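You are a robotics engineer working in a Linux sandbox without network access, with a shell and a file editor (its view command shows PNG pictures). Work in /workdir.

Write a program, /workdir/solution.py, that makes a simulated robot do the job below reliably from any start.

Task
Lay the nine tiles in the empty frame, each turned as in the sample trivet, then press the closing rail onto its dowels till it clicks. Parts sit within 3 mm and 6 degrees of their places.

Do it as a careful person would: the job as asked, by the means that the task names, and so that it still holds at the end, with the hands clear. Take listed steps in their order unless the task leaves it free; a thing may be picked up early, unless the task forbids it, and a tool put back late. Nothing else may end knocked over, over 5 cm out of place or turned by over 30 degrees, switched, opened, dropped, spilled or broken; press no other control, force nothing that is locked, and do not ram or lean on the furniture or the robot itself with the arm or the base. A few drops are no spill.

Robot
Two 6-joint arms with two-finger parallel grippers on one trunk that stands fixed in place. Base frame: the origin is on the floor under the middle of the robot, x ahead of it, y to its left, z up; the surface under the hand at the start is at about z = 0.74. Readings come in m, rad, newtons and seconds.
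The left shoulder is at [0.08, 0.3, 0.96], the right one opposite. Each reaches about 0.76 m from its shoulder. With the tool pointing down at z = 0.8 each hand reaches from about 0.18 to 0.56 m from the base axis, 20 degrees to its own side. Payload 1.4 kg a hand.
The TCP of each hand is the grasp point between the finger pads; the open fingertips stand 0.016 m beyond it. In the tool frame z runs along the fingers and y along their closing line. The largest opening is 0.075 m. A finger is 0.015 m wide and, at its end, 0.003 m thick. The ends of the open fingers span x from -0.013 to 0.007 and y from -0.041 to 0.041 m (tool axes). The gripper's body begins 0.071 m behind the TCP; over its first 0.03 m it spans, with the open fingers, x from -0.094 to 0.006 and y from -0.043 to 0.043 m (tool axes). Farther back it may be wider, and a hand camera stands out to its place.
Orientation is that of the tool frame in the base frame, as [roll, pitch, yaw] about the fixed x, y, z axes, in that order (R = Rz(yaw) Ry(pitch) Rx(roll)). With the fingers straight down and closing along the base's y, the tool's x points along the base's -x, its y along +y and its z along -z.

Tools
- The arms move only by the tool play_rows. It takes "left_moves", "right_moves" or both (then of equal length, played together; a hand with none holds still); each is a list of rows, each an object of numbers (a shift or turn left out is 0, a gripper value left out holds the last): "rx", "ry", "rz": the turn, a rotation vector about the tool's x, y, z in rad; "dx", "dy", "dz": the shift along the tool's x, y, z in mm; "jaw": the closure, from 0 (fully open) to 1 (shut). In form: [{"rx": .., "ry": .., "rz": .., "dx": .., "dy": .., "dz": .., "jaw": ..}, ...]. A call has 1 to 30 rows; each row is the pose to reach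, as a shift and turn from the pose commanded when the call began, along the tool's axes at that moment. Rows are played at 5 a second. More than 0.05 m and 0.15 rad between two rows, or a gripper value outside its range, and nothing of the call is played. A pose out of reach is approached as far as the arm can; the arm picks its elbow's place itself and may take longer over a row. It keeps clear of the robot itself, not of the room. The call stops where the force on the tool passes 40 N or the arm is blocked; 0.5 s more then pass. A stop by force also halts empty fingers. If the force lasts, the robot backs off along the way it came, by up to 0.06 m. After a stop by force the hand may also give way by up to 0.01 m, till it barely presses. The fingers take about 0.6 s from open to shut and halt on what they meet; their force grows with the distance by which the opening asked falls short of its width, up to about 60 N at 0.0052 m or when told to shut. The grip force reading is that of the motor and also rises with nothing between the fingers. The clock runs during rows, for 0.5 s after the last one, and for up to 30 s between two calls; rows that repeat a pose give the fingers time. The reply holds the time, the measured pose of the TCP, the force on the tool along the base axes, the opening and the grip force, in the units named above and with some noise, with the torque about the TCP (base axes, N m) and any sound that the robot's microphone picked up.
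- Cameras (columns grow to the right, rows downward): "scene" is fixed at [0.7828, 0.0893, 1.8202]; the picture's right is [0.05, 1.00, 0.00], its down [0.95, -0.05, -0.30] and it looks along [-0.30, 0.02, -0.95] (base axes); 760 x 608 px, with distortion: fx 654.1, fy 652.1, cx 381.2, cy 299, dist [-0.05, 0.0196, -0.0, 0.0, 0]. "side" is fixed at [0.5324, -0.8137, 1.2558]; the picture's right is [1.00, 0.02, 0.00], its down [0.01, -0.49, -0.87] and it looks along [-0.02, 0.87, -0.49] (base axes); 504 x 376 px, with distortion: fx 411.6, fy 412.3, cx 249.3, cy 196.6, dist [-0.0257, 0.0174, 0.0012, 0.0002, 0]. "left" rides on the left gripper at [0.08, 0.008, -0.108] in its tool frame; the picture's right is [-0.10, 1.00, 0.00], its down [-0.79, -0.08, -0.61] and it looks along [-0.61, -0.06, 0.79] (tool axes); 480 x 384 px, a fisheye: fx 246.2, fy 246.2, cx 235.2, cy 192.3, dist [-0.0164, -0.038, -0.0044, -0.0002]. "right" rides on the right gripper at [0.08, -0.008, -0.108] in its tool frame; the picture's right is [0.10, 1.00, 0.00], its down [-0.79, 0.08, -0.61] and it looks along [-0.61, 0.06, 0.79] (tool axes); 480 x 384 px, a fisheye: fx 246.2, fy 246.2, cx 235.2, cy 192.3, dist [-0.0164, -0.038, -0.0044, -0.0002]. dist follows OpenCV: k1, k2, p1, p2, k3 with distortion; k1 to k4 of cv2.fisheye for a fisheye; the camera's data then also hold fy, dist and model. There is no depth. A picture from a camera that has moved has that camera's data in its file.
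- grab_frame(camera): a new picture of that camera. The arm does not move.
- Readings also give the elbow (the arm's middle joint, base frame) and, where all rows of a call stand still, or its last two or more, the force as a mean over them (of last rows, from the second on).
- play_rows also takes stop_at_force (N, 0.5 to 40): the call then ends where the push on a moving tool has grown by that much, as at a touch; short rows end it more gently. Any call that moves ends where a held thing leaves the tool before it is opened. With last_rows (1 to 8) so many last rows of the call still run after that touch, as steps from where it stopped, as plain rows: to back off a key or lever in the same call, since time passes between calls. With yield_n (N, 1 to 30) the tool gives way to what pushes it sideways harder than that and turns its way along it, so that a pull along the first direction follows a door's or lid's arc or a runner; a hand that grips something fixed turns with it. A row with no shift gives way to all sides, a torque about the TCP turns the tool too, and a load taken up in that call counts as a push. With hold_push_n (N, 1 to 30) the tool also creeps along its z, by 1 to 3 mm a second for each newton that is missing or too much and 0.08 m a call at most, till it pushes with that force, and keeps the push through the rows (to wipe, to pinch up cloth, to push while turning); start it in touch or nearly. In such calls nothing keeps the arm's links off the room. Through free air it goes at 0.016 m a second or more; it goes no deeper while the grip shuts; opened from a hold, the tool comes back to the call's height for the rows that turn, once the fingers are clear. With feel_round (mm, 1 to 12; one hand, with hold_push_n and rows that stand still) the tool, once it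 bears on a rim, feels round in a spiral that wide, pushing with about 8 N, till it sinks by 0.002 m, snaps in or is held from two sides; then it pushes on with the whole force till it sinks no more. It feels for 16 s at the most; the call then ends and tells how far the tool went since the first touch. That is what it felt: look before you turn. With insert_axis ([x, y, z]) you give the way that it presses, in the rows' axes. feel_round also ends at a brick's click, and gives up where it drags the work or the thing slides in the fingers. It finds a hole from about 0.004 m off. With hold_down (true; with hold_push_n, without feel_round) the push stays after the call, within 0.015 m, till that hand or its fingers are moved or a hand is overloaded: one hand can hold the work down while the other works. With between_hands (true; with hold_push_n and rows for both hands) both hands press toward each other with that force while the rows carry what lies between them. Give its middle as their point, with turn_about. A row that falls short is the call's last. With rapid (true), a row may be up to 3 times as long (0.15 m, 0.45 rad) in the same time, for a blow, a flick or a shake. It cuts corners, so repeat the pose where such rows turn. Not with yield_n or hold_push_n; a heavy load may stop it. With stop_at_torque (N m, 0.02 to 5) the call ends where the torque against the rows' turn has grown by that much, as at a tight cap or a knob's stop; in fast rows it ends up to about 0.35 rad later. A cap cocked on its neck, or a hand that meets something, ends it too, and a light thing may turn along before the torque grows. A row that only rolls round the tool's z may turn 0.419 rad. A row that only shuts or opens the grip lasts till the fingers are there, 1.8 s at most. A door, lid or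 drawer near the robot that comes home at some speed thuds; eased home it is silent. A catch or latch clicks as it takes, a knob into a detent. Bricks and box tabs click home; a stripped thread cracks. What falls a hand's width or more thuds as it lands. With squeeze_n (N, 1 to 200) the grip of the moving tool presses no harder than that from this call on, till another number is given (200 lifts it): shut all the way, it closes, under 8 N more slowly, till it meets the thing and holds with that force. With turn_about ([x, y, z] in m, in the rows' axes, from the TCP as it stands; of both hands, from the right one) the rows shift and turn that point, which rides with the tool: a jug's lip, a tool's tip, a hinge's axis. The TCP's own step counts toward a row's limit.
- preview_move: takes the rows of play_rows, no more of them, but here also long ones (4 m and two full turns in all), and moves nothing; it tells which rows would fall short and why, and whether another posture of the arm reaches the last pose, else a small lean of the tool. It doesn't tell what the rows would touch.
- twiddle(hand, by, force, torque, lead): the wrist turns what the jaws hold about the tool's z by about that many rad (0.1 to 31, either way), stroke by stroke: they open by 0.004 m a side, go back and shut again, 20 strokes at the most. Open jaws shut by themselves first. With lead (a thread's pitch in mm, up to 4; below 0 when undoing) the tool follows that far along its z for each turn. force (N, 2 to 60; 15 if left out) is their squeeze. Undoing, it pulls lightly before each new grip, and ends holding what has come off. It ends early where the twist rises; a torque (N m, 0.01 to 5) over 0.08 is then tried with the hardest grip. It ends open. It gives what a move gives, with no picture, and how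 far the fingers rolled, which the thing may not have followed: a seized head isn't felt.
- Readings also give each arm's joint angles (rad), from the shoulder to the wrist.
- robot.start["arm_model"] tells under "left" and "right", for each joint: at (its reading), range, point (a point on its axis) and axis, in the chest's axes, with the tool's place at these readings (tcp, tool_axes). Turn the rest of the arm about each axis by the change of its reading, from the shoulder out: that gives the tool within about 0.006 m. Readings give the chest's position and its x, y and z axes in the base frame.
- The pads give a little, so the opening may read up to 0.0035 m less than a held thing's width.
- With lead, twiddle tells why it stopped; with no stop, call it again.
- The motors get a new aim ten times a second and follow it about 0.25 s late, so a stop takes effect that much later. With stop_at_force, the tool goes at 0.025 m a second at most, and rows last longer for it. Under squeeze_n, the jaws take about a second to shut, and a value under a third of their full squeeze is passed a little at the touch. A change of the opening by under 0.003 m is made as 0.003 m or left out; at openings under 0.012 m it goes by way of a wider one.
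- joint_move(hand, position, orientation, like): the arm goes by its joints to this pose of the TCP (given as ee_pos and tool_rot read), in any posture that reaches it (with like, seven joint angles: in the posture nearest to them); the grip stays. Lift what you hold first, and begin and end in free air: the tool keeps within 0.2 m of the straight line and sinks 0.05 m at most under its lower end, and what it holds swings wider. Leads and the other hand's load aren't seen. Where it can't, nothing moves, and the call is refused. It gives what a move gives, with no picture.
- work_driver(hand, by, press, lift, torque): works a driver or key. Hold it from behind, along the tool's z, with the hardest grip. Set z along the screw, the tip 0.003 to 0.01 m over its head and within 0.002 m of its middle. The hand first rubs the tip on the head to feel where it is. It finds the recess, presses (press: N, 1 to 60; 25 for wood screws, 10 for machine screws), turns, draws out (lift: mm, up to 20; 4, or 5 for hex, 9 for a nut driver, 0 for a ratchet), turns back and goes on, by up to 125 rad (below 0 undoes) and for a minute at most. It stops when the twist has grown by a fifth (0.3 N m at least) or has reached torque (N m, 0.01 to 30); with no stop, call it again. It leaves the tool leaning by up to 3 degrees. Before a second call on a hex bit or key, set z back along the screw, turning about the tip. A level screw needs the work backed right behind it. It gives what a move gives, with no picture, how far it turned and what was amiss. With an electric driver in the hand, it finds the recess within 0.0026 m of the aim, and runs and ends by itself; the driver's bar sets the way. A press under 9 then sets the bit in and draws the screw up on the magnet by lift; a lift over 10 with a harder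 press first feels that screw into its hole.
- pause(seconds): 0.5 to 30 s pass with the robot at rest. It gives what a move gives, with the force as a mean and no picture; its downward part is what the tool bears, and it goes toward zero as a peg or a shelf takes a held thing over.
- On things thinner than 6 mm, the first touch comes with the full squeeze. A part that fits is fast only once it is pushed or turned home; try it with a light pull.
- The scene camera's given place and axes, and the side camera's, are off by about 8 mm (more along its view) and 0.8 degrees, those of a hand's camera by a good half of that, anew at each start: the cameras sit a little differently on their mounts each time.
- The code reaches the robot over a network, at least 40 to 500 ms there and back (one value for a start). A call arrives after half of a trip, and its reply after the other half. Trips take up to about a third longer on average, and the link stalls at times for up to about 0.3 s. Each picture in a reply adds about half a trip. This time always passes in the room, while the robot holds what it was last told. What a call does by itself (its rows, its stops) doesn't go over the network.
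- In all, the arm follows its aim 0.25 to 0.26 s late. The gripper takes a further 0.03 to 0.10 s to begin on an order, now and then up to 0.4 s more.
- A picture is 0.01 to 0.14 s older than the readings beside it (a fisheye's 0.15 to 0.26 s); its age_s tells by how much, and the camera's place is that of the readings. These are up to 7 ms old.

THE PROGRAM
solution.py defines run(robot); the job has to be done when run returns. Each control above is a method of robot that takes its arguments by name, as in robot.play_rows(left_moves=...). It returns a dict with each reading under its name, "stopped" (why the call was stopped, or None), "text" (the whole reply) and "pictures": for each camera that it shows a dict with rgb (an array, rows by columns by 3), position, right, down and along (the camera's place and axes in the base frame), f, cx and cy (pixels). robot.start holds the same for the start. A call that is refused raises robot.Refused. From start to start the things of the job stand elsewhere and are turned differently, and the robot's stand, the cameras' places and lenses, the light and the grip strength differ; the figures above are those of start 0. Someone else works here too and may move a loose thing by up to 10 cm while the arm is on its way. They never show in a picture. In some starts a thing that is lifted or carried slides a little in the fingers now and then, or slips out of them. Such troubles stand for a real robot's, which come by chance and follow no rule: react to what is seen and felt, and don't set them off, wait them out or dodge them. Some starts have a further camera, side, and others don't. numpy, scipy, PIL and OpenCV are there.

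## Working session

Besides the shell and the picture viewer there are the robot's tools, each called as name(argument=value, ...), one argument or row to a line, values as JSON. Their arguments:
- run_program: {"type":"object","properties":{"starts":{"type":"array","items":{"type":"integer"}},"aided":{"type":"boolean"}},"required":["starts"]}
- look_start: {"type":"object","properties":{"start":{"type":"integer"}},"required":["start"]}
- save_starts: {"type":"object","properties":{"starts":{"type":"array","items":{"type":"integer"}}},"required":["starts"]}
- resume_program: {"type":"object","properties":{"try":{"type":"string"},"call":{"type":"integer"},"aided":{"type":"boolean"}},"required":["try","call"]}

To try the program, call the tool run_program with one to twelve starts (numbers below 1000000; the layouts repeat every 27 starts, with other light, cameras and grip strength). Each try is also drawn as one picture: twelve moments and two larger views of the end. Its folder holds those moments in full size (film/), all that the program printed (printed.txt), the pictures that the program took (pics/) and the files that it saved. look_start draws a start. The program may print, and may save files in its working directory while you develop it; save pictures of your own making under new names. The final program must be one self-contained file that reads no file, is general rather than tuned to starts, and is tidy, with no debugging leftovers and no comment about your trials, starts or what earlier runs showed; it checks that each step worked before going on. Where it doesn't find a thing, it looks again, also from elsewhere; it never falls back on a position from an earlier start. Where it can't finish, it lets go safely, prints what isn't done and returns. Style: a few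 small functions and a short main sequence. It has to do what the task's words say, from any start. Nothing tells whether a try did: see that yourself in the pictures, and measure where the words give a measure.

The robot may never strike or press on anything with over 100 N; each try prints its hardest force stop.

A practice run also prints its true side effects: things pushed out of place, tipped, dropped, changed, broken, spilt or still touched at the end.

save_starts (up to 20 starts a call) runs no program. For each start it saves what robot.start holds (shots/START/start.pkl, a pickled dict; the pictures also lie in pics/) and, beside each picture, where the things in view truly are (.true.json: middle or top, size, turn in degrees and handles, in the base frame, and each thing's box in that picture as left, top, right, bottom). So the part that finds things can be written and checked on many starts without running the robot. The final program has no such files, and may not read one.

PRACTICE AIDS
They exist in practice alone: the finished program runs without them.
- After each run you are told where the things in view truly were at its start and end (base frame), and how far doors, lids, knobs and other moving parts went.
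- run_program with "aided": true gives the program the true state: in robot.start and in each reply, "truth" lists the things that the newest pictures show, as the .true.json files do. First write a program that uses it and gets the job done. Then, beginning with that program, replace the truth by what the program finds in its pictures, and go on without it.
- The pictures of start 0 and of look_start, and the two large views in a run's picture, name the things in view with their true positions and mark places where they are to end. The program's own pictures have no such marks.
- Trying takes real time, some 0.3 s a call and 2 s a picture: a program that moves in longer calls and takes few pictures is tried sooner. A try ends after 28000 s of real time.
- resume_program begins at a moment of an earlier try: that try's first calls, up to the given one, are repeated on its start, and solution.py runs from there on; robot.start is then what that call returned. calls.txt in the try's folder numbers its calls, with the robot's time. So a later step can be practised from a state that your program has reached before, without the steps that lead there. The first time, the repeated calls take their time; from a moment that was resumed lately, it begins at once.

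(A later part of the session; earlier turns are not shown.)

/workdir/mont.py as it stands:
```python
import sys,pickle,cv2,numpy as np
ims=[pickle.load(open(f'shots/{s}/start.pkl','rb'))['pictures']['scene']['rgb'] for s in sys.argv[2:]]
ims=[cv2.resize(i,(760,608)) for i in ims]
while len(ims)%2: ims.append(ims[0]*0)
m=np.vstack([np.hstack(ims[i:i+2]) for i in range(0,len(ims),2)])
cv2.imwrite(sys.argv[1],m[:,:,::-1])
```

View /workdir/v/m1.png

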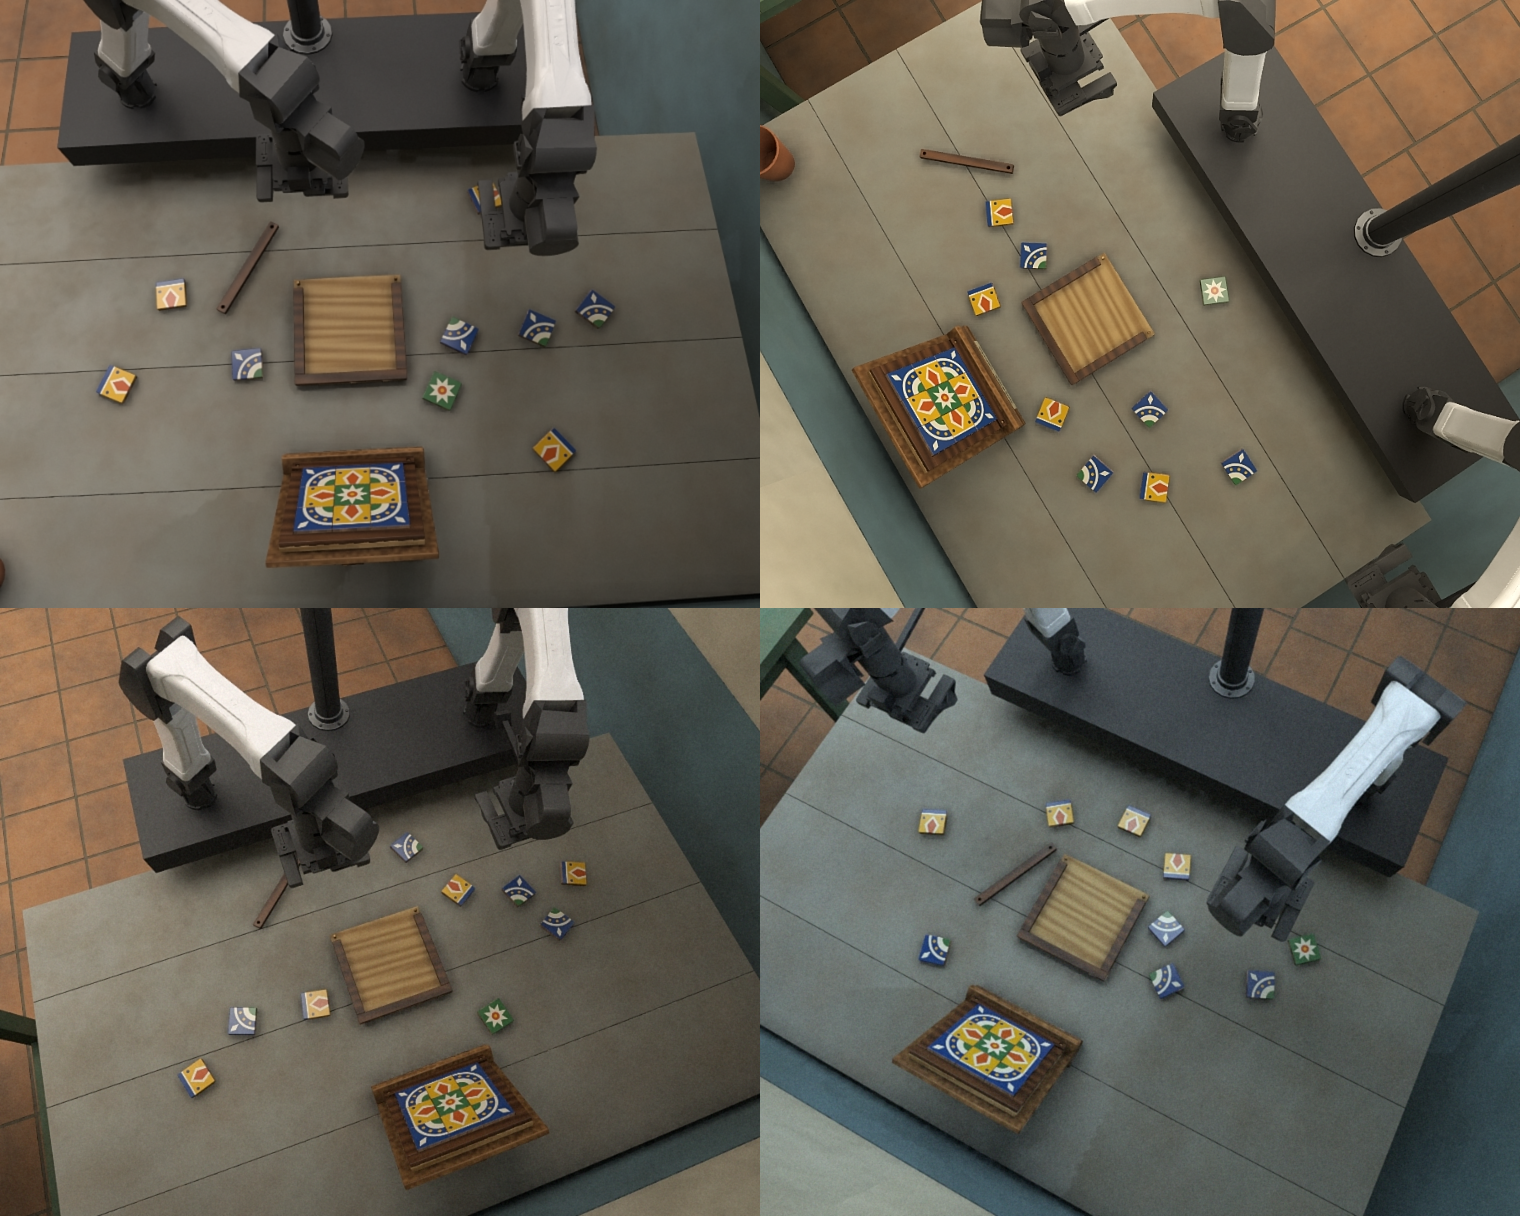

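View /workdir/v/m2.png

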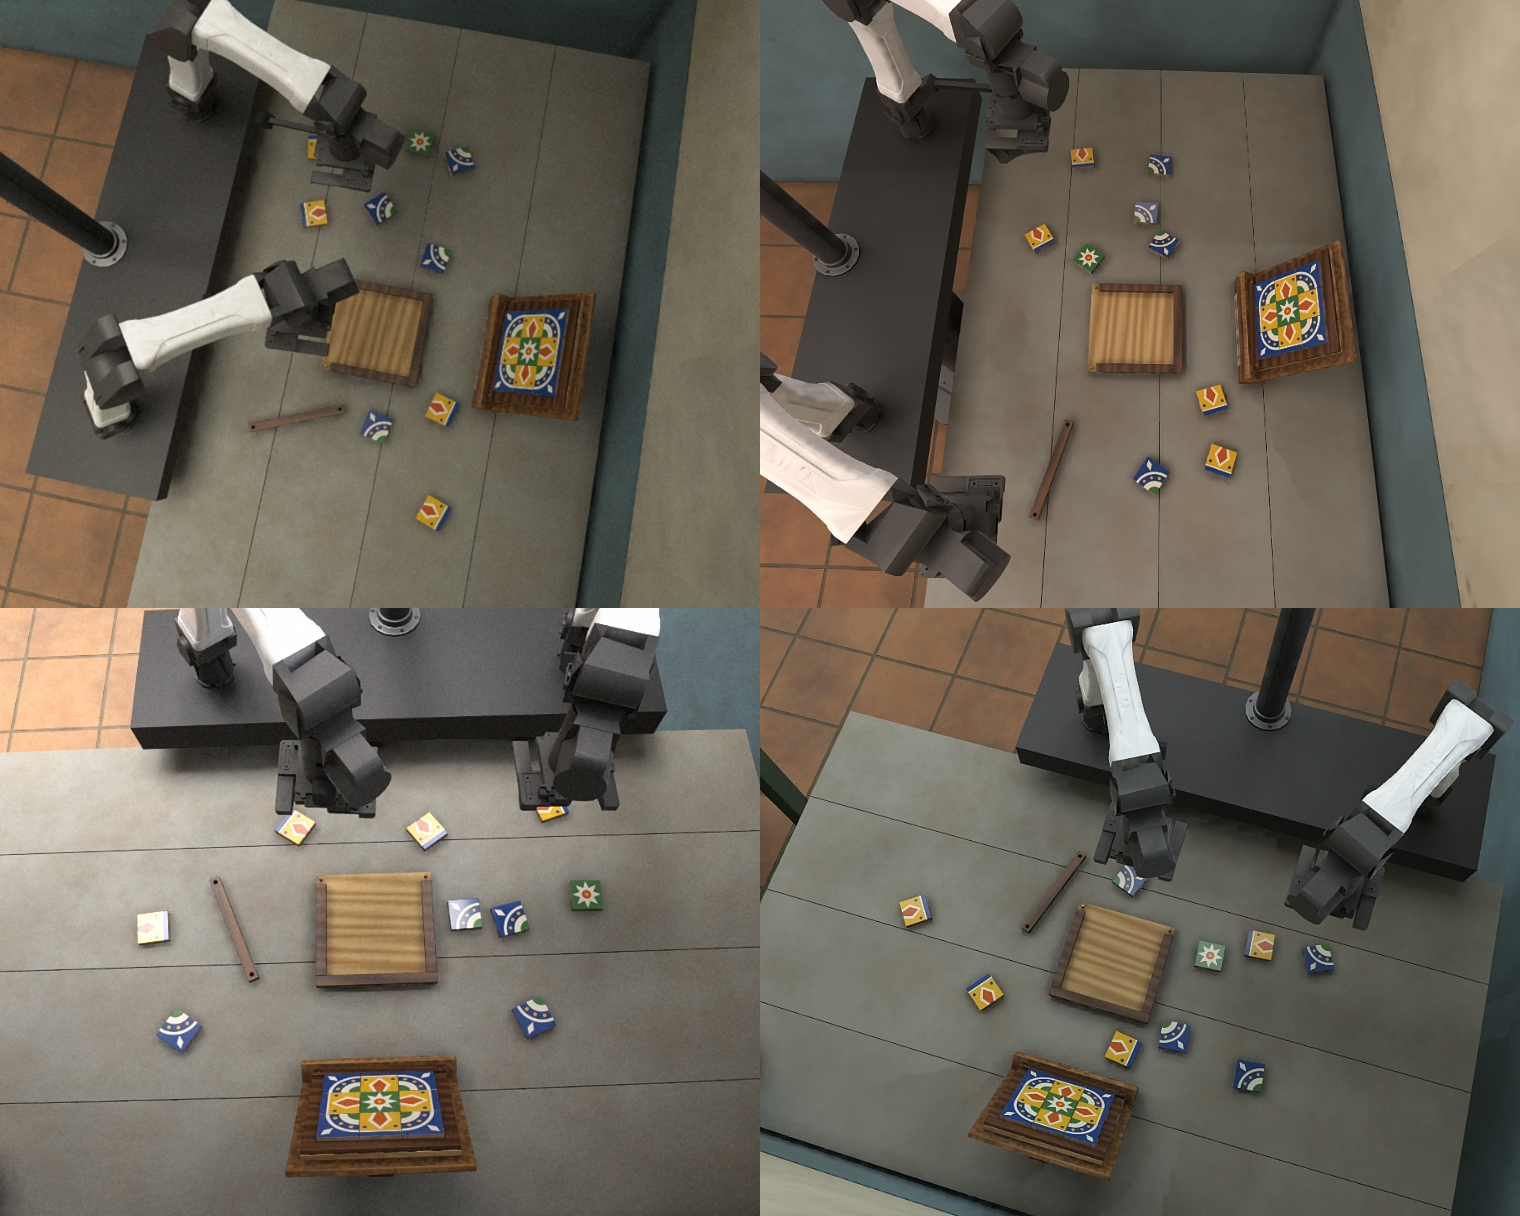

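```bash
cd /workdir; cat > lay.py <<'E'
import json,pickle,glob,numpy as np
for s in range(27):
    T={}
    for f in sorted(glob.glob(f'shots/{s}/pics/*.true.json')):
        for t in json.load(open(f))['things']:
            T[(t['name'],tuple(t['centre']))]=t
    st=pickle.load(open(f'shots/{s}/start.pkl','rb'))
    print('---',s,list(st['pictures']),st['left_ee_pos'],st['right_ee_pos'],st['chest position'],st['pictures']['scene']['position'],st['pictures']['scene']['f'],st['pictures']['right']['f'],st['pictures']['right']['rgb'].shape)
    print('  '+'; '.join(f"{t['name'][:1] if 'tile' in t['name'] else t['name']} {t['centre'][0]:.3f} {t['centre'][1]:.3f} {t['centre'][2] if 'tile' not in t['name'] else ''} {t['yaw']:.0f}" for k,t in sorted(T.items())))
    print('  ',set((t['name'],tuple(t['size'])) for t in T.values()))
E
python3 lay.py
```

```text
--- 0 ['scene', 'right', 'left', 'side'] [0.3549, 0.3113, 0.9588] [0.2728, 0.0024, 0.9596] [-0.0, 0.0, 0.96] [0.7828 0.0893 1.8202] 654.1 246.2 (384, 480, 3)
  b 0.467 0.477  137; b 0.496 0.371  152; b 0.502 0.237  -29; b 0.532 -0.124  -177; closing rail 0.356 -0.124 0.745 150; empty trivet frame 0.480 0.050 0.75 -90; g 0.595 0.200  62; y 0.244 0.308  -162; y 0.400 -0.259  96; y 0.555 -0.345  155; y 0.701 0.374  39
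   {('closing rail', (0.187, 0.017, 0.011)), ('empty trivet frame', (0.187, 0.187, 0.02)), ('blue tile', (0.05, 0.05, 0.011)), ('yellow tile', (0.05, 0.05, 0.011)), ('green tile', (0.05, 0.05, 0.011))}
--- 1 ['scene', 'right', 'left', 'side'] [0.2689, 0.4525, 0.9864] [0.2543, -0.4703, 0.9898] [0.0, 0.0, 0.9599] [ 0.4546 -0.0406  1.9212] 612.9 246.2 (384, 480, 3)
  b 0.384 0.242  -179; b 0.470 0.060  -169; b 0.507 -0.311  -123; b 0.622 0.108  108; closing rail 0.523 -0.544 0.745 139; g 0.244 -0.068  156; y 0.520 -0.419  -115; y 0.540 0.188  -130; y 0.632 -0.288  169; y 0.633 -0.029  -53
   {('green tile', (0.05, 0.05, 0.011)), ('yellow tile', (0.05, 0.05, 0.011)), ('blue tile', (0.05, 0.05, 0.011)), ('closing rail', (0.187, 0.017, 0.011))}
--- 2 ['scene', 'right', 'left', 'side'] [0.3433, 0.2005, 0.979] [0.3094, -0.123, 0.9879] [-0.0, 0.0001, 0.9599] [ 0.7473 -0.1623  1.784 ] 544.3 246.2 (384, 480, 3)
  b 0.252 0.069  -157; b 0.423 0.252  108; b 0.494 -0.350  -109; b 0.515 0.295  -61; closing rail 0.255 -0.209 0.745 134; empty trivet frame 0.480 -0.050 0.75 -90; g 0.644 0.102  -78; y 0.381 0.135  -58; y 0.425 0.377  157; y 0.509 -0.211  170; y 0.568 -0.455  -162
   {('closing rail', (0.187, 0.017, 0.011)), ('empty trivet frame', (0.187, 0.187, 0.02)), ('blue tile', (0.05, 0.05, 0.011)), ('yellow tile', (0.05, 0.05, 0.011)), ('green tile', (0.05, 0.05, 0.011))}
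--- 3 ['scene', 'right', 'left', 'side'] [0.3344, 0.2156, 0.9585] [0.2892, -0.4216, 0.985] [-0.0001, -0.0, 0.9599] [0.6591 0.1706 1.8352] 590.7 246.2 (384, 480, 3)
  b 0.430 0.101  -22; b 0.447 0.304  -157; b 0.519 0.146  52; b 0.667 -0.271  -74; closing rail 0.465 -0.210 0.745 156; empty trivet frame 0.480 -0.050 0.75 -90; g 0.348 0.351  -50; y 0.262 -0.054  92; y 0.310 0.064  -68; y 0.315 -0.195  127; y 0.446 -0.414  113
   {('closing rail', (0.187, 0.017, 0.011)), ('empty trivet frame', (0.187, 0.187, 0.02)), ('blue tile', (0.05, 0.05, 0.011)), ('yellow tile', (0.05, 0.05, 0.011)), ('green tile', (0.05, 0.05, 0.011))}
--- 4 ['scene', 'right', 'left', 'side'] [0.3404, 0.2006, 0.9584] [0.3261, -0.0807, 0.9585] [-0.0001, -0.0001, 0.96] [ 0.538  -0.2278  2.1517] 725.4 246.2 (384, 480, 3)
  b 0.438 0.198  133; b 0.514 -0.230  80; b 0.565 0.117  172; b 0.577 0.329  -153; closing rail 0.361 -0.244 0.745 23; empty trivet frame 0.480 -0.050 0.75 -90; g 0.491 0.353  -96; sample trivet 0.764 -0.050 0.868 -90; y 0.292 0.304  10; y 0.308 0.162  110; y 0.632 -0.176  -105; y 0.650 -0.368  -109
   {('closing rail', (0.187, 0.017, 0.011)), ('empty trivet frame', (0.187, 0.187, 0.02)), ('blue tile', (0.05, 0.05, 0.011)), ('yellow tile', (0.05, 0.05, 0.011)), ('green tile', (0.05, 0.05, 0.011)), ('sample trivet', (0.187, 0.187, 0.022))}
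--- 5 ['scene', 'right', 'left', 'side'] [0.2957, 0.1607, 1.0118] [0.2696, -0.4577, 0.9571] [0.0001, -0.0001, 0.9599] [ 0.5221 -0.3977  1.7644] 529.9 246.2 (384, 480, 3)
  b 0.547 0.166  -4; b 0.564 -0.387  56; b 0.577 0.292  -7; b 0.586 0.090  -119; closing rail 0.379 -0.378 0.745 73; empty trivet frame 0.530 -0.100 0.75 -90; g 0.427 0.053  -33; y 0.319 0.098  -147; y 0.399 0.305  -172; y 0.681 -0.244  -164; y 0.694 -0.359  162
   {('closing rail', (0.187, 0.017, 0.011)), ('empty trivet frame', (0.187, 0.187, 0.02)), ('blue tile', (0.05, 0.05, 0.011)), ('yellow tile', (0.05, 0.05, 0.011)), ('green tile', (0.05, 0.05, 0.011))}
--- 6 ['scene', 'right', 'left', 'side'] [0.3334, 0.2032, 0.9596] [0.3196, -0.097, 0.9591] [0.0001, 0.0001, 0.96] [ 0.8086 -0.0529  1.7708] 685.0 246.2 (384, 480, 3)
  b 0.461 0.094  -177; b 0.471 0.165  -167; b 0.631 0.187  -67; b 0.633 -0.352  -35; closing rail 0.471 -0.275 0.745 -158; empty trivet frame 0.480 -0.050 0.75 -90; g 0.435 0.293  -1; y 0.269 0.252  19; y 0.295 -0.179  145; y 0.312 0.042  -54; y 0.467 -0.404  6
   {('closing rail', (0.187, 0.017, 0.011)), ('empty trivet frame', (0.187, 0.187, 0.02)), ('blue tile', (0.05, 0.05, 0.011)), ('yellow tile', (0.05, 0.05, 0.011)), ('green tile', (0.05, 0.05, 0.011))}
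--- 7 ['scene', 'right', 'left', 'side'] [0.2979, 0.1591, 0.9921] [0.3044, -0.1374, 0.9591] [-0.0001, 0.0001, 0.96] [ 0.7989 -0.0151  2.1392] 775.6 246.2 (384, 480, 3)
  b 0.317 -0.165  68; b 0.368 0.212  -65; b 0.581 -0.005  4; b 0.611 0.140  -175; closing rail 0.380 -0.297 0.745 -18; empty trivet frame 0.480 -0.150 0.75 -90; g 0.419 0.018  94; y 0.374 0.102  -176; y 0.491 -0.535  36; y 0.600 -0.357  142; y 0.629 -0.086  -7
   {('closing rail', (0.187, 0.017, 0.011)), ('empty trivet frame', (0.187, 0.187, 0.02)), ('blue tile', (0.05, 0.05, 0.011)), ('yellow tile', (0.05, 0.05, 0.011)), ('green tile', (0.05, 0.05, 0.011))}
--- 8 ['scene', 'right', 'left', 'side'] [0.275, 0.2863, 0.957] [0.3018, -0.3955, 0.9551] [-0.0002, 0.0001, 0.9602] [ 0.6838 -0.0277  2.2014] 775.6 246.2 (384, 480, 3)
  b 0.330 0.325  48; b 0.451 0.433  89; b 0.495 -0.158  146; b 0.510 0.143  8; closing rail 0.308 -0.230 0.745 144; empty trivet frame 0.480 0.000 0.75 -90; g 0.692 0.211  176; y 0.249 0.180  -43; y 0.372 0.177  108; y 0.498 -0.337  11; y 0.606 -0.186  106
   {('closing rail', (0.187, 0.017, 0.011)), ('empty trivet frame', (0.187, 0.187, 0.02)), ('blue tile', (0.05, 0.05, 0.011)), ('yellow tile', (0.05, 0.05, 0.011)), ('green tile', (0.05, 0.05, 0.011))}
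--- 9 ['scene', 'right', 'left', 'side'] [0.3292, 0.2216, 0.9583] [0.3196, -0.0944, 0.9588] [-0.0, -0.0001, 0.9598] [ 0.7473 -0.1979  2.17  ] 775.6 246.2 (384, 480, 3)
  b 0.227 0.104  95; b 0.410 0.364  -111; b 0.522 0.132  -91; b 0.552 -0.308  -83; closing rail 0.360 -0.200 0.745 163; empty trivet frame 0.480 -0.050 0.75 -90; g 0.632 0.068  -138; y 0.445 0.123  -170; y 0.550 -0.397  130; y 0.607 -0.202  -124; y 0.614 0.170  71
   {('closing rail', (0.187, 0.017, 0.011)), ('empty trivet frame', (0.187, 0.187, 0.02)), ('blue tile', (0.05, 0.05, 0.011)), ('yellow tile', (0.05, 0.05, 0.011)), ('green tile', (0.05, 0.05, 0.011))}
--- 10 ['scene', 'right', 'left', 'side'] [0.32, 0.1061, 0.9587] [0.2445, -0.4884, 0.9566] [-0.0001, 0.0, 0.96] [ 0.5315 -0.0202  1.8189] 548.4 246.2 (384, 480, 3)
  b 0.454 0.026  -148; b 0.491 -0.385  -163; b 0.635 -0.110  -95; b 0.654 0.054  115; closing rail 0.402 -0.291 0.745 165; empty trivet frame 0.480 -0.150 0.75 -90; g 0.417 0.207  86; y 0.283 0.033  104; y 0.379 -0.384  -170; y 0.576 0.179  113; y 0.634 -0.345  -22
   {('closing rail', (0.187, 0.017, 0.011)), ('empty trivet frame', (0.187, 0.187, 0.02)), ('blue tile', (0.05, 0.05, 0.011)), ('yellow tile', (0.05, 0.05, 0.011)), ('green tile', (0.05, 0.05, 0.011))}
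--- 11 ['scene', 'right', 'left', 'side'] [0.2677, 0.4516, 0.9777] [0.2555, -0.4701, 0.9573] [0.0001, -0.0001, 0.9599] [0.4665 0.1225 1.8659] 582.5 246.2 (384, 480, 3)
  b 0.287 0.166  76; b 0.388 -0.019  -179; b 0.455 0.132  -93; b 0.657 -0.394  80; closing rail 0.575 -0.380 0.745 99; g 0.611 0.089  -139; y 0.450 -0.320  -104; y 0.524 0.217  -41; y 0.545 0.309  -89; y 0.658 -0.304  135
   {('green tile', (0.05, 0.05, 0.011)), ('yellow tile', (0.05, 0.05, 0.011)), ('blue tile', (0.05, 0.05, 0.011)), ('closing rail', (0.187, 0.017, 0.011))}
--- 12 ['scene', 'right', 'left', 'side'] [0.2613, 0.4657, 1.0214] [0.3213, -0.0982, 0.9588] [-0.0, 0.0001, 0.9601] [0.8098 0.2301 2.1412] 775.6 246.2 (384, 480, 3)
  b 0.342 -0.080  155; b 0.388 0.123  63; b 0.512 -0.349  -50; b 0.676 0.146  -85; closing rail 0.381 -0.277 0.745 176; empty trivet frame 0.530 -0.050 0.75 -90; g 0.431 0.248  21; y 0.360 -0.371  8; y 0.396 -0.200  -72; y 0.501 0.140  152; y 0.534 0.313  23
   {('closing rail', (0.187, 0.017, 0.011)), ('empty trivet frame', (0.187, 0.187, 0.02)), ('blue tile', (0.05, 0.05, 0.011)), ('yellow tile', (0.05, 0.05, 0.011)), ('green tile', (0.05, 0.05, 0.011))}
--- 13 ['scene', 'right', 'left', 'side'] [0.342, 0.1928, 0.9584] [0.3162, -0.1123, 0.959] [0.0, 0.0001, 0.9599] [ 0.6015 -0.0651  1.8306] 587.5 246.2 (384, 480, 3)
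  b 0.336 -0.104  -170; b 0.549 0.349  77; b 0.604 -0.332  -21; b 0.646 0.215  150; closing rail 0.308 -0.361 0.745 49; empty trivet frame 0.480 -0.050 0.75 -90; g 0.523 0.106  33; y 0.325 -0.204  39; y 0.391 0.113  -15; y 0.417 0.264  -95; y 0.548 -0.222  162
   {('closing rail', (0.187, 0.017, 0.011)), ('empty trivet frame', (0.187, 0.187, 0.02)), ('blue tile', (0.05, 0.05, 0.011)), ('yellow tile', (0.05, 0.05, 0.011)), ('green tile', (0.05, 0.05, 0.011))}
--- 14 ['scene', 'right', 'left', 'side'] [0.2583, 0.4669, 1.0134] [0.2683, -0.4607, 0.9923] [-0.0002, 0.0, 0.96] [ 0.1226 -0.0542  1.8184] 537.1 246.2 (384, 480, 3)
  b 0.274 0.231  -13; b 0.369 0.081  155; b 0.554 0.112  -175; b 0.719 -0.259  100; closing rail 0.400 -0.388 0.745 104; g 0.385 -0.006  -72; y 0.529 -0.245  -77; y 0.532 0.269  61; y 0.639 -0.375  -78; y 0.680 -0.016  49
   {('green tile', (0.05, 0.05, 0.011)), ('yellow tile', (0.05, 0.05, 0.011)), ('blue tile', (0.05, 0.05, 0.011)), ('closing rail', (0.187, 0.017, 0.011))}
--- 15 ['scene', 'right', 'left', 'side'] [0.2201, 0.5014, 1.0275] [0.2908, -0.4131, 0.9546] [-0.0, 0.0001, 0.9599] [0.478  0.0985 1.8751] 491.4 246.2 (384, 480, 3)
  b 0.450 -0.267  -10; b 0.489 0.226  132; b 0.584 0.387  11; b 0.705 0.307  -176; closing rail 0.568 -0.138 0.745 18; g 0.313 -0.024  -145; y 0.306 -0.240  -149; y 0.380 0.237  -55; y 0.392 -0.086  85; y 0.578 0.210  -94
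   {('green tile', (0.05, 0.05, 0.011)), ('yellow tile', (0.05, 0.05, 0.011)), ('blue tile', (0.05, 0.05, 0.011)), ('closing rail', (0.187, 0.017, 0.011))}
--- 16 ['scene', 'right', 'left', 'side'] [0.316, 0.2345, 1.0] [0.2671, -0.0782, 1.0227] [-0.0, -0.0, 0.9598] [ 0.7383 -0.1985  1.8305] 557.2 246.2 (384, 480, 3)
  b 0.318 0.197  -74; b 0.413 -0.364  -142; b 0.567 0.222  -88; b 0.672 0.157  -155; closing rail 0.322 -0.287 0.745 -179; empty trivet frame 0.480 -0.100 0.75 -90; g 0.374 0.336  73; y 0.324 -0.179  -71; y 0.401 0.090  -81; y 0.531 -0.507  134; y 0.558 0.119  155
   {('closing rail', (0.187, 0.017, 0.011)), ('empty trivet frame', (0.187, 0.187, 0.02)), ('blue tile', (0.05, 0.05, 0.011)), ('yellow tile', (0.05, 0.05, 0.011)), ('green tile', (0.05, 0.05, 0.011))}
--- 17 ['scene', 'right', 'left', 'side'] [0.2416, 0.4879, 1.0017] [0.2784, -0.4345, 0.958] [0.0, -0.0, 0.9599] [0.6099 0.0473 1.8422] 556.8 246.2 (384, 480, 3)
  b 0.308 0.007  97; b 0.449 0.319  63; b 0.453 -0.349  97; b 0.501 0.150  81; closing rail 0.665 -0.303 0.745 -128; g 0.402 0.199  126; y 0.432 -0.189  -21; y 0.587 0.289  142; y 0.628 -0.160  52; y 0.703 0.245  -44
   {('green tile', (0.05, 0.05, 0.011)), ('yellow tile', (0.05, 0.05, 0.011)), ('blue tile', (0.05, 0.05, 0.011)), ('closing rail', (0.187, 0.017, 0.011))}
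--- 18 ['scene', 'right', 'left', 'side'] [0.2794, 0.2825, 0.9868] [0.3083, -0.3697, 0.9561] [-0.0, -0.0002, 0.9601] [0.6444 0.1408 1.8466] 553.5 246.2 (384, 480, 3)
  b 0.327 -0.105  -162; b 0.463 0.219  152; b 0.521 0.306  139; b 0.634 0.316  80; closing rail 0.427 -0.204 0.745 -88; empty trivet frame 0.480 0.050 0.75 -90; g 0.323 0.393  -48; y 0.296 0.269  -127; y 0.500 -0.292  155; y 0.613 -0.143  -21; y 0.660 0.218  -53
   {('closing rail', (0.187, 0.017, 0.011)), ('empty trivet frame', (0.187, 0.187, 0.02)), ('blue tile', (0.05, 0.05, 0.011)), ('yellow tile', (0.05, 0.05, 0.011)), ('green tile', (0.05, 0.05, 0.011))}
--- 19 ['scene', 'right', 'left', 'side'] [0.2999, 0.1484, 0.993] [0.2726, -0.4488, 0.957] [-0.0001, -0.0001, 0.9598] [ 0.6341 -0.0146  1.8104] 548.4 246.2 (384, 480, 3)
  b 0.466 0.159  112; b 0.560 -0.377  56; b 0.560 0.116  -164; b 0.766 0.157  -145; closing rail 0.475 -0.398 0.745 -84; empty trivet frame 0.530 -0.050 0.75 -90; g 0.344 0.197  -20; y 0.334 0.313  67; y 0.366 0.027  -84; y 0.552 -0.285  -64; y 0.745 -0.374  61
   {('closing rail', (0.187, 0.017, 0.011)), ('empty trivet frame', (0.187, 0.187, 0.02)), ('blue tile', (0.05, 0.05, 0.011)), ('yellow tile', (0.05, 0.05, 0.011)), ('green tile', (0.05, 0.05, 0.011))}
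--- 20 ['scene', 'right', 'left', 'side'] [0.3096, 0.245, 1.0212] [0.2736, -0.0254, 0.9584] [-0.0001, -0.0001, 0.9601] [ 0.7445 -0.0067  1.7278] 592.3 246.2 (384, 480, 3)
  b 0.407 0.204  -108; b 0.436 -0.149  137; b 0.540 0.300  -135; b 0.552 0.401  -159; closing rail 0.569 -0.193 0.745 -89; empty trivet frame 0.480 0.050 0.75 -90; g 0.632 0.172  -121; y 0.300 -0.038  23; y 0.326 0.196  73; y 0.333 -0.137  141; y 0.394 0.297  89
   {('closing rail', (0.187, 0.017, 0.011)), ('empty trivet frame', (0.187, 0.187, 0.02)), ('blue tile', (0.05, 0.05, 0.011)), ('yellow tile', (0.05, 0.05, 0.011)), ('green tile', (0.05, 0.05, 0.011))}
--- 21 ['scene', 'right', 'left', 'side'] [0.2879, 0.2731, 1.0179] [0.3077, -0.3728, 0.9558] [-0.0, 0.0001, 0.9598] [0.6409 0.1559 1.8085] 581.5 246.2 (384, 480, 3)
  b 0.328 0.265  -110; b 0.353 0.460  -178; b 0.529 -0.289  130; b 0.728 0.277  11; closing rail 0.680 -0.173 0.745 -41; empty trivet frame 0.480 0.050 0.75 -90; g 0.524 0.457  101; y 0.367 -0.159  12; y 0.460 0.198  135; y 0.474 -0.101  3; y 0.495 0.302  134
   {('closing rail', (0.187, 0.017, 0.011)), ('empty trivet frame', (0.187, 0.187, 0.02)), ('blue tile', (0.05, 0.05, 0.011)), ('yellow tile', (0.05, 0.05, 0.011)), ('green tile', (0.05, 0.05, 0.011))}
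--- 22 ['scene', 'right', 'left', 'side'] [0.3717, 0.3075, 0.9581] [0.2717, -0.02, 0.9595] [0.0001, 0.0001, 0.9599] [0.7133 0.19   1.8436] 754.4 246.2 (384, 480, 3)
  b 0.396 0.427  -47; b 0.494 0.394  -129; b 0.596 0.235  12; b 0.632 -0.267  39; closing rail 0.301 -0.261 0.745 52; empty trivet frame 0.480 0.050 0.75 -90; g 0.491 0.279  157; y 0.259 0.271  174; y 0.300 0.137  171; y 0.478 -0.150  100; y 0.649 -0.139  -135
   {('closing rail', (0.187, 0.017, 0.011)), ('empty trivet frame', (0.187, 0.187, 0.02)), ('blue tile', (0.05, 0.05, 0.011)), ('yellow tile', (0.05, 0.05, 0.011)), ('green tile', (0.05, 0.05, 0.011))}
--- 23 ['scene', 'right', 'left', 'side'] [0.2896, 0.4175, 0.9549] [0.3235, -0.2291, 0.9592] [0.0, -0.0, 0.96] [ 0.8317 -0.0528  1.7608] 552.9 246.2 (384, 480, 3)
  b 0.321 0.091  127; b 0.338 -0.102  112; b 0.391 0.002  173; b 0.597 -0.417  3; closing rail 0.389 -0.357 0.745 -116; empty trivet frame 0.530 -0.150 0.75 -90; g 0.681 -0.023  11; y 0.484 0.030  178; y 0.564 -0.323  151; y 0.691 -0.343  -38; y 0.737 0.145  -105
   {('closing rail', (0.187, 0.017, 0.011)), ('empty trivet frame', (0.187, 0.187, 0.02)), ('blue tile', (0.05, 0.05, 0.011)), ('yellow tile', (0.05, 0.05, 0.011)), ('green tile', (0.05, 0.05, 0.011))}
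--- 24 ['scene', 'right', 'left', 'side'] [0.291, 0.1646, 1.0266] [0.2774, -0.4422, 0.9567] [-0.0001, -0.0001, 0.9601] [ 0.6186 -0.0371  1.7596] 529.5 246.2 (384, 480, 3)
  b 0.332 0.130  1; b 0.436 0.140  -14; b 0.449 0.273  -43; b 0.611 -0.334  107; closing rail 0.498 -0.209 0.745 -23; empty trivet frame 0.480 -0.050 0.75 -90; g 0.517 0.118  -66; y 0.399 -0.314  166; y 0.548 0.235  -141; y 0.646 0.175  108; y 0.660 -0.241  -1
   {('closing rail', (0.187, 0.017, 0.011)), ('empty trivet frame', (0.187, 0.187, 0.02)), ('blue tile', (0.05, 0.05, 0.011)), ('yellow tile', (0.05, 0.05, 0.011)), ('green tile', (0.05, 0.05, 0.011))}
--- 25 ['scene', 'right', 'left', 'side'] [0.3036, 0.1389, 0.9962] [0.3098, -0.1226, 0.9591] [0.0001, 0.0, 0.9601] [0.7128 0.1413 1.7719] 665.8 246.2 (384, 480, 3)
  b 0.307 -0.031  -75; b 0.329 0.252  -26; b 0.553 -0.322  -1; b 0.610 0.177  14; closing rail 0.383 -0.317 0.745 85; empty trivet frame 0.480 -0.050 0.75 -90; g 0.647 0.079  84; y 0.515 0.236  93; y 0.540 0.359  -25; y 0.553 -0.192  16; y 0.719 -0.332  81
   {('closing rail', (0.187, 0.017, 0.011)), ('empty trivet frame', (0.187, 0.187, 0.02)), ('blue tile', (0.05, 0.05, 0.011)), ('yellow tile', (0.05, 0.05, 0.011)), ('green tile', (0.05, 0.05, 0.011))}
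--- 26 ['scene', 'right', 'left', 'side'] [0.2888, 0.4157, 0.9563] [0.3592, -0.2142, 0.9586] [-0.0001, -0.0001, 0.9598] [ 0.715  -0.216   1.8142] 552.6 246.2 (384, 480, 3)
  b 0.393 -0.461  150; b 0.485 0.068  154; b 0.517 -0.285  113; b 0.652 0.075  175; closing rail 0.302 -0.317 0.745 -105; empty trivet frame 0.480 -0.100 0.75 -90; g 0.320 0.078  177; sample trivet 0.764 -0.100 0.868 -90; y 0.406 0.276  -79; y 0.498 0.287  26; y 0.554 -0.459  141; y 0.607 -0.303  15
   {('closing rail', (0.187, 0.017, 0.011)), ('empty trivet frame', (0.187, 0.187, 0.02)), ('blue tile', (0.05, 0.05, 0.011)), ('yellow tile', (0.05, 0.05, 0.011)), ('green tile', (0.05, 0.05, 0.011)), ('sample trivet', (0.187, 0.187, 0.022))}
```

look_start(
  start=1,
)

```text
t: 0.0
left_ee_pos: [0.2689, 0.4525, 0.9864]
left_tool_rot: [3.131, -0.004, -3.136]
left_wrist_force: [0.5, -0.6, 0.1]
left_ft_torque: [-0.04, 0.01, 0.02]
left_finger_gap: 0.075
left_grip_force: 0.0
left_joint angles: [-0.538, 0.086, 0.0, 1.712, 1.342, 1.581, -0.532]
left_elbow: [0.0971, 0.322, 1.223]
right_ee_pos: [0.2543, -0.4703, 0.9898]
right_tool_rot: [-3.14, -0.009, 3.14]
right_wrist_force: [-0.6, 0.0, -0.1]
right_ft_torque: [-0.01, 0.0, 0.04]
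right_finger_gap: 0.075
right_grip_force: 0.1
right_joint angles: [-0.616, 0.086, 0.0, 1.7, 1.363, 1.578, -0.614]
right_elbow: [0.0941, -0.3241, 1.2229]
chest position: [0.0, 0.0, 0.9599]
chest axes: [[1.0, -0.0004, 0.0], [0.0004, 1.0, 0.0], [0.0, 0.0, 1.0]]
pictures: runs/003_start1/pics/000_scene.png, runs/003_start1/pics/000_right.png, runs/003_start1/pics/000_left.png, runs/003_start1/pics/000_side.png
```

View /workdir/runs/003_start1/pics/000_scene.png

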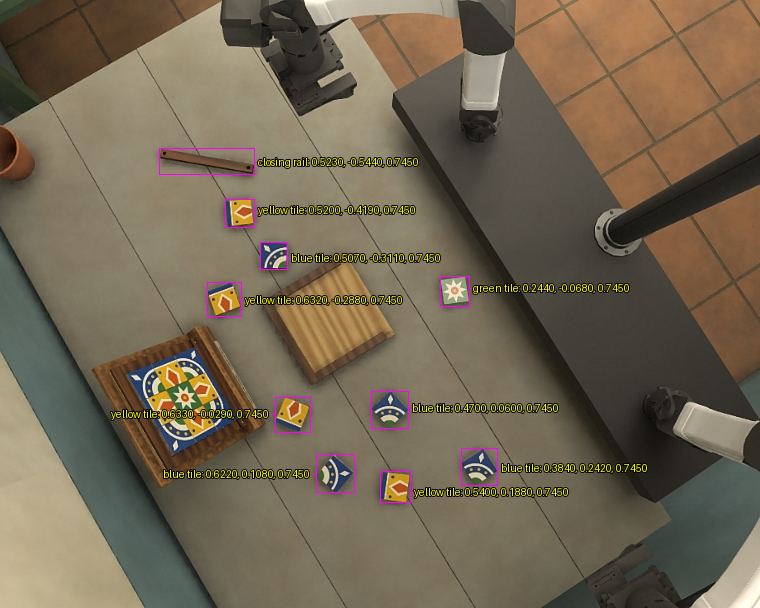

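```bash
cd /workdir; python3 mont.py v/m4.png 11 14 15 17;  python3 mont.py v/m5.png 19 22 23 25; python3 - <<'E'
import pickle,cv2,numpy as np
s=pickle.load(open('shots/6/start.pkl','rb'))
a=s['pictures']['scene']['rgb']
cv2.imwrite('v/a.png',cv2.resize(a[240:590,180:620],None,fx=3.3,fy=3.3,interpolation=cv2.INTER_CUBIC)[:,:,::-1])
E
```

```text
(no output)
```

View /workdir/v/m4.png

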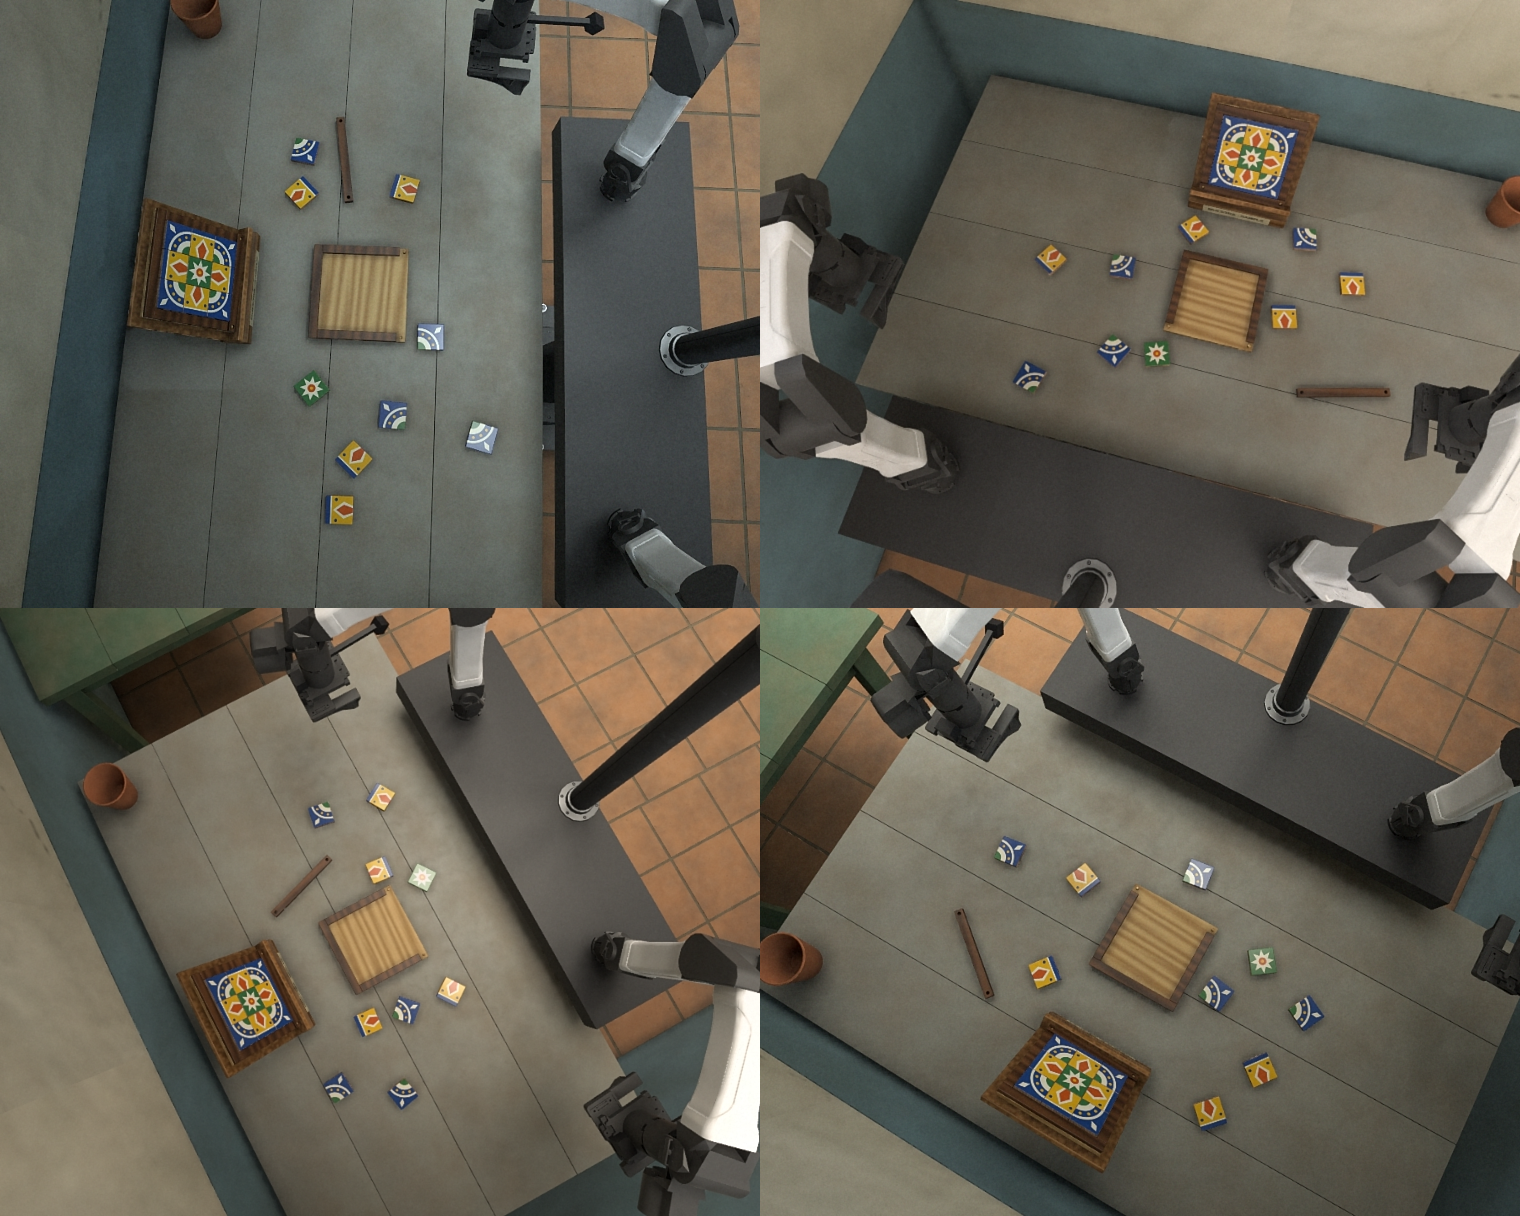

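View /workdir/v/a.png

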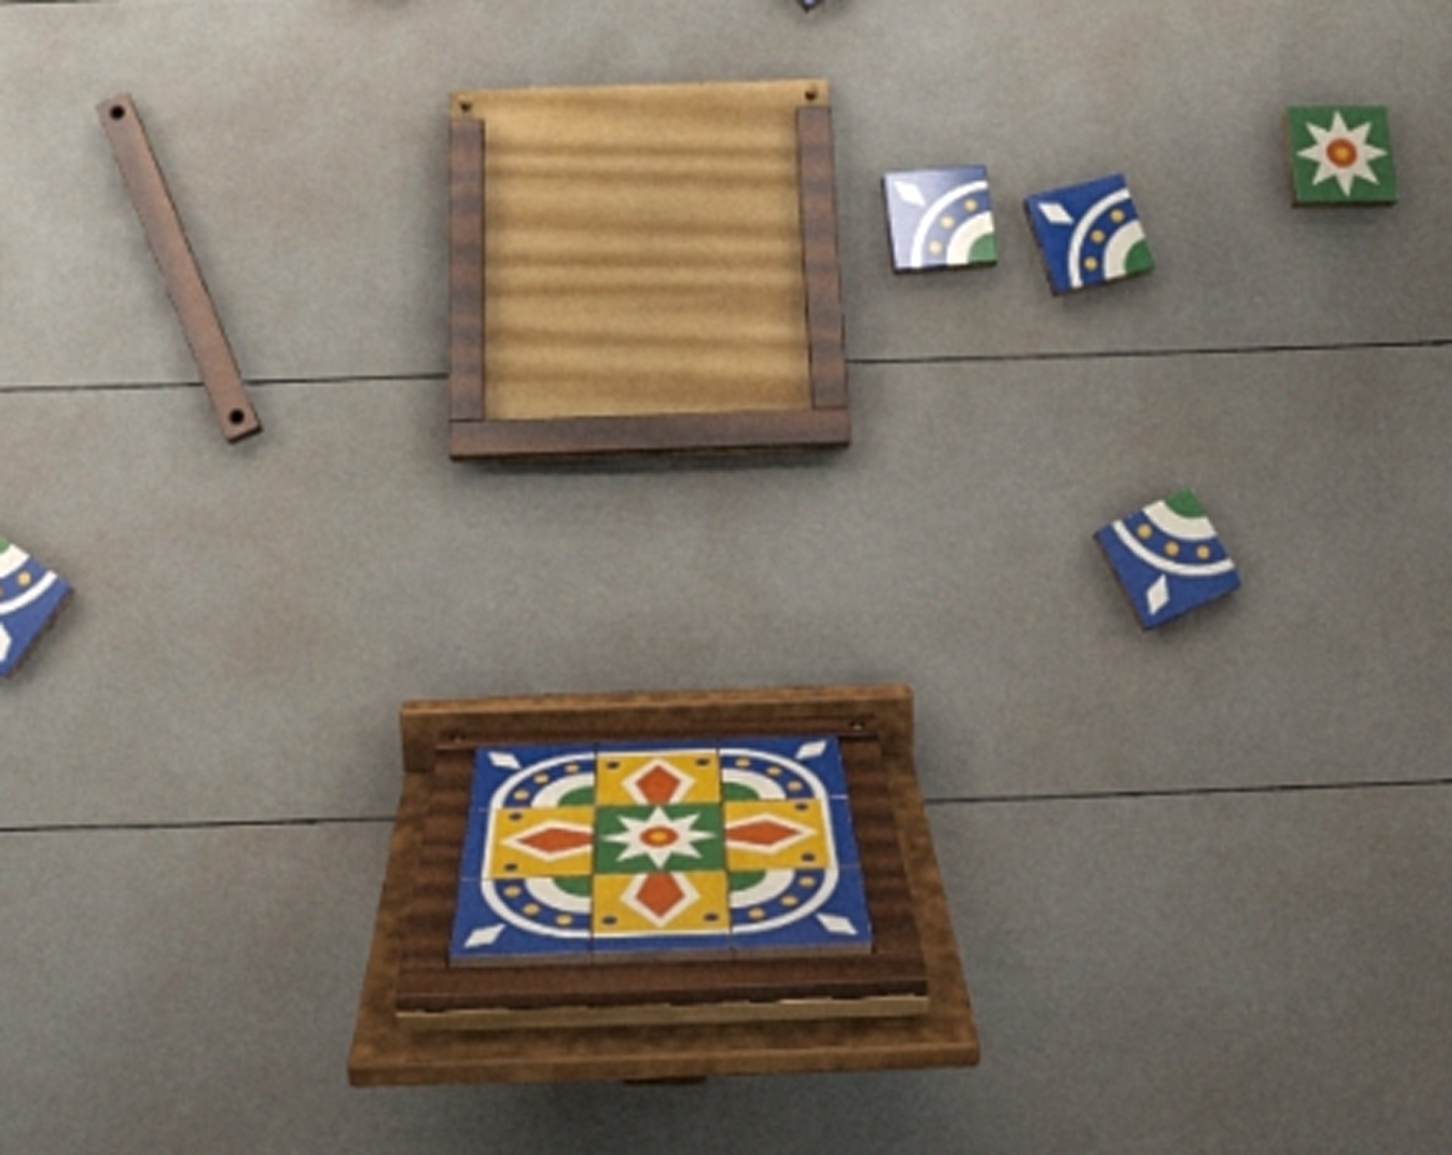

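```bash
cd /workdir; python3 - <<'E'
import pickle,cv2,numpy as np
ims=[]
for s in [0,1,2,3,4,5]:
    st=pickle.load(open(f'shots/{s}/start.pkl','rb'))
    ims.append(st['pictures']['right']['rgb'])
    from scipy.spatial.transform import Rotation as Ro
    for h in ['left','right']:
        p=st['pictures'][h]; R=Ro.from_euler('xyz',st[h+'_tool_rot']).as_matrix()
        print(s,h,np.round(R.T@(p['position']-np.array(st[h+'_ee_pos'])),4),np.round(R.T@p['right'],3),np.round(R.T@p['along'],3),p['cx'],p['cy'],p['dist'])
m=np.vstack([np.hstack(ims[:3]),np.hstack(ims[3:])])
cv2.imwrite('v/a.png',m[:,:,::-1])
E
cat > solution.py <<'E'
import numpy as np, time, pickle
from scipy.spatial.transform import Rotation as Ro
def run(robot):
    s=robot.start
    print([k for k in s], [m for m in dir(robot) if not m.startswith('_')])
    def show(r,tag):
        print(tag, r.get('t'), r.get('right_ee_pos'), r.get('right_tool_rot'), r.get('right_wrist_force'), r.get('right_finger_gap'), r.get('right_grip_force'), r['stopped'], list(r['pictures']), round(time.time()-t0,1))
    t0=time.time()
    r=robot.play_rows(right_moves=[{'dx':0}]); show(r,'hold'); print(r['text'])
    r=robot.joint_move(hand='right',position=[0.42,0.05,0.83],orientation=[np.pi,0,np.pi]); show(r,'jm'); print(r['text'])
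    r=robot.grab_frame(camera='right'); print(r['text']); print(list(r))
    r=robot.pause(seconds=1); show(r,'pause'); print(r['text'])
    for ax in ['dx','dy','dz']:
        for d in [1]*6+[-1]*12+[1]*6:
            r=robot.play_rows(right_moves=[{ax:d}]); show(r,ax+str(d))
    r=robot.preview_move(right_moves=[{'dx':-400},{'dx':0,'rz':2.5}]); print(r)
    for j in [0.3,0.5,1,0]:
        r=robot.play_rows(right_moves=[{'jaw':j}]*3); show(r,'jaw'+str(j))
        r=robot.grab_frame(camera='right')
E
```

```text
0 left [ 0.0791  0.0077 -0.1083] [-0.097  0.995 -0.001] [-0.61  -0.059  0.79 ] 235.2 192.3 [-0.0164 -0.038  -0.0044 -0.0002]
0 right [ 0.0798 -0.0084 -0.1078] [ 0.096  0.995 -0.001] [-0.61  0.06  0.79] 235.2 192.3 [-0.0164 -0.038  -0.0044 -0.0002]
1 left [ 0.0805  0.0069 -0.1087] [-0.099  0.995 -0.001] [-0.609 -0.06   0.791] 235.2 192.3 [-0.0164 -0.038  -0.0044 -0.0002]
1 right [ 0.0807 -0.0078 -0.1078] [ 0.096  0.995 -0.   ] [-0.609  0.059  0.791] 235.2 192.3 [-0.0164 -0.038  -0.0044 -0.0002]
2 left [ 0.0795  0.0083 -0.1087] [-0.097  0.995  0.   ] [-0.61  -0.059  0.79 ] 235.2 192.3 [-0.0164 -0.038  -0.0044 -0.0002]
2 right [ 0.0792 -0.0076 -0.1079] [0.097 0.995 0.001] [-0.61   0.059  0.79 ] 235.2 192.3 [-0.0164 -0.038  -0.0044 -0.0002]
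3 left [ 0.08    0.0083 -0.1086] [-0.098  0.995  0.001] [-0.609 -0.061  0.791] 235.2 192.3 [-0.0164 -0.038  -0.0044 -0.0002]
3 right [ 0.0796 -0.0075 -0.1079] [0.097 0.995 0.001] [-0.609  0.059  0.791] 235.2 192.3 [-0.0164 -0.038  -0.0044 -0.0002]
4 left [ 0.0806  0.0073 -0.1083] [-0.098  0.995  0.001] [-0.611 -0.06   0.79 ] 235.2 192.3 [-0.0164 -0.038  -0.0044 -0.0002]
4 right [ 0.08   -0.0071 -0.108 ] [0.096 0.995 0.001] [-0.61   0.058  0.79 ] 235.2 192.3 [-0.0164 -0.038  -0.0044 -0.0002]
5 left [ 0.0801  0.0082 -0.1086] [-0.098  0.995  0.001] [-0.611 -0.061  0.79 ] 235.2 192.3 [-0.0164 -0.038  -0.0044 -0.0002]
5 right [ 0.0799 -0.0075 -0.108 ] [0.096 0.995 0.001] [-0.611  0.058  0.789] 235.2 192.3 [-0.0164 -0.038  -0.0044 -0.0002]
```

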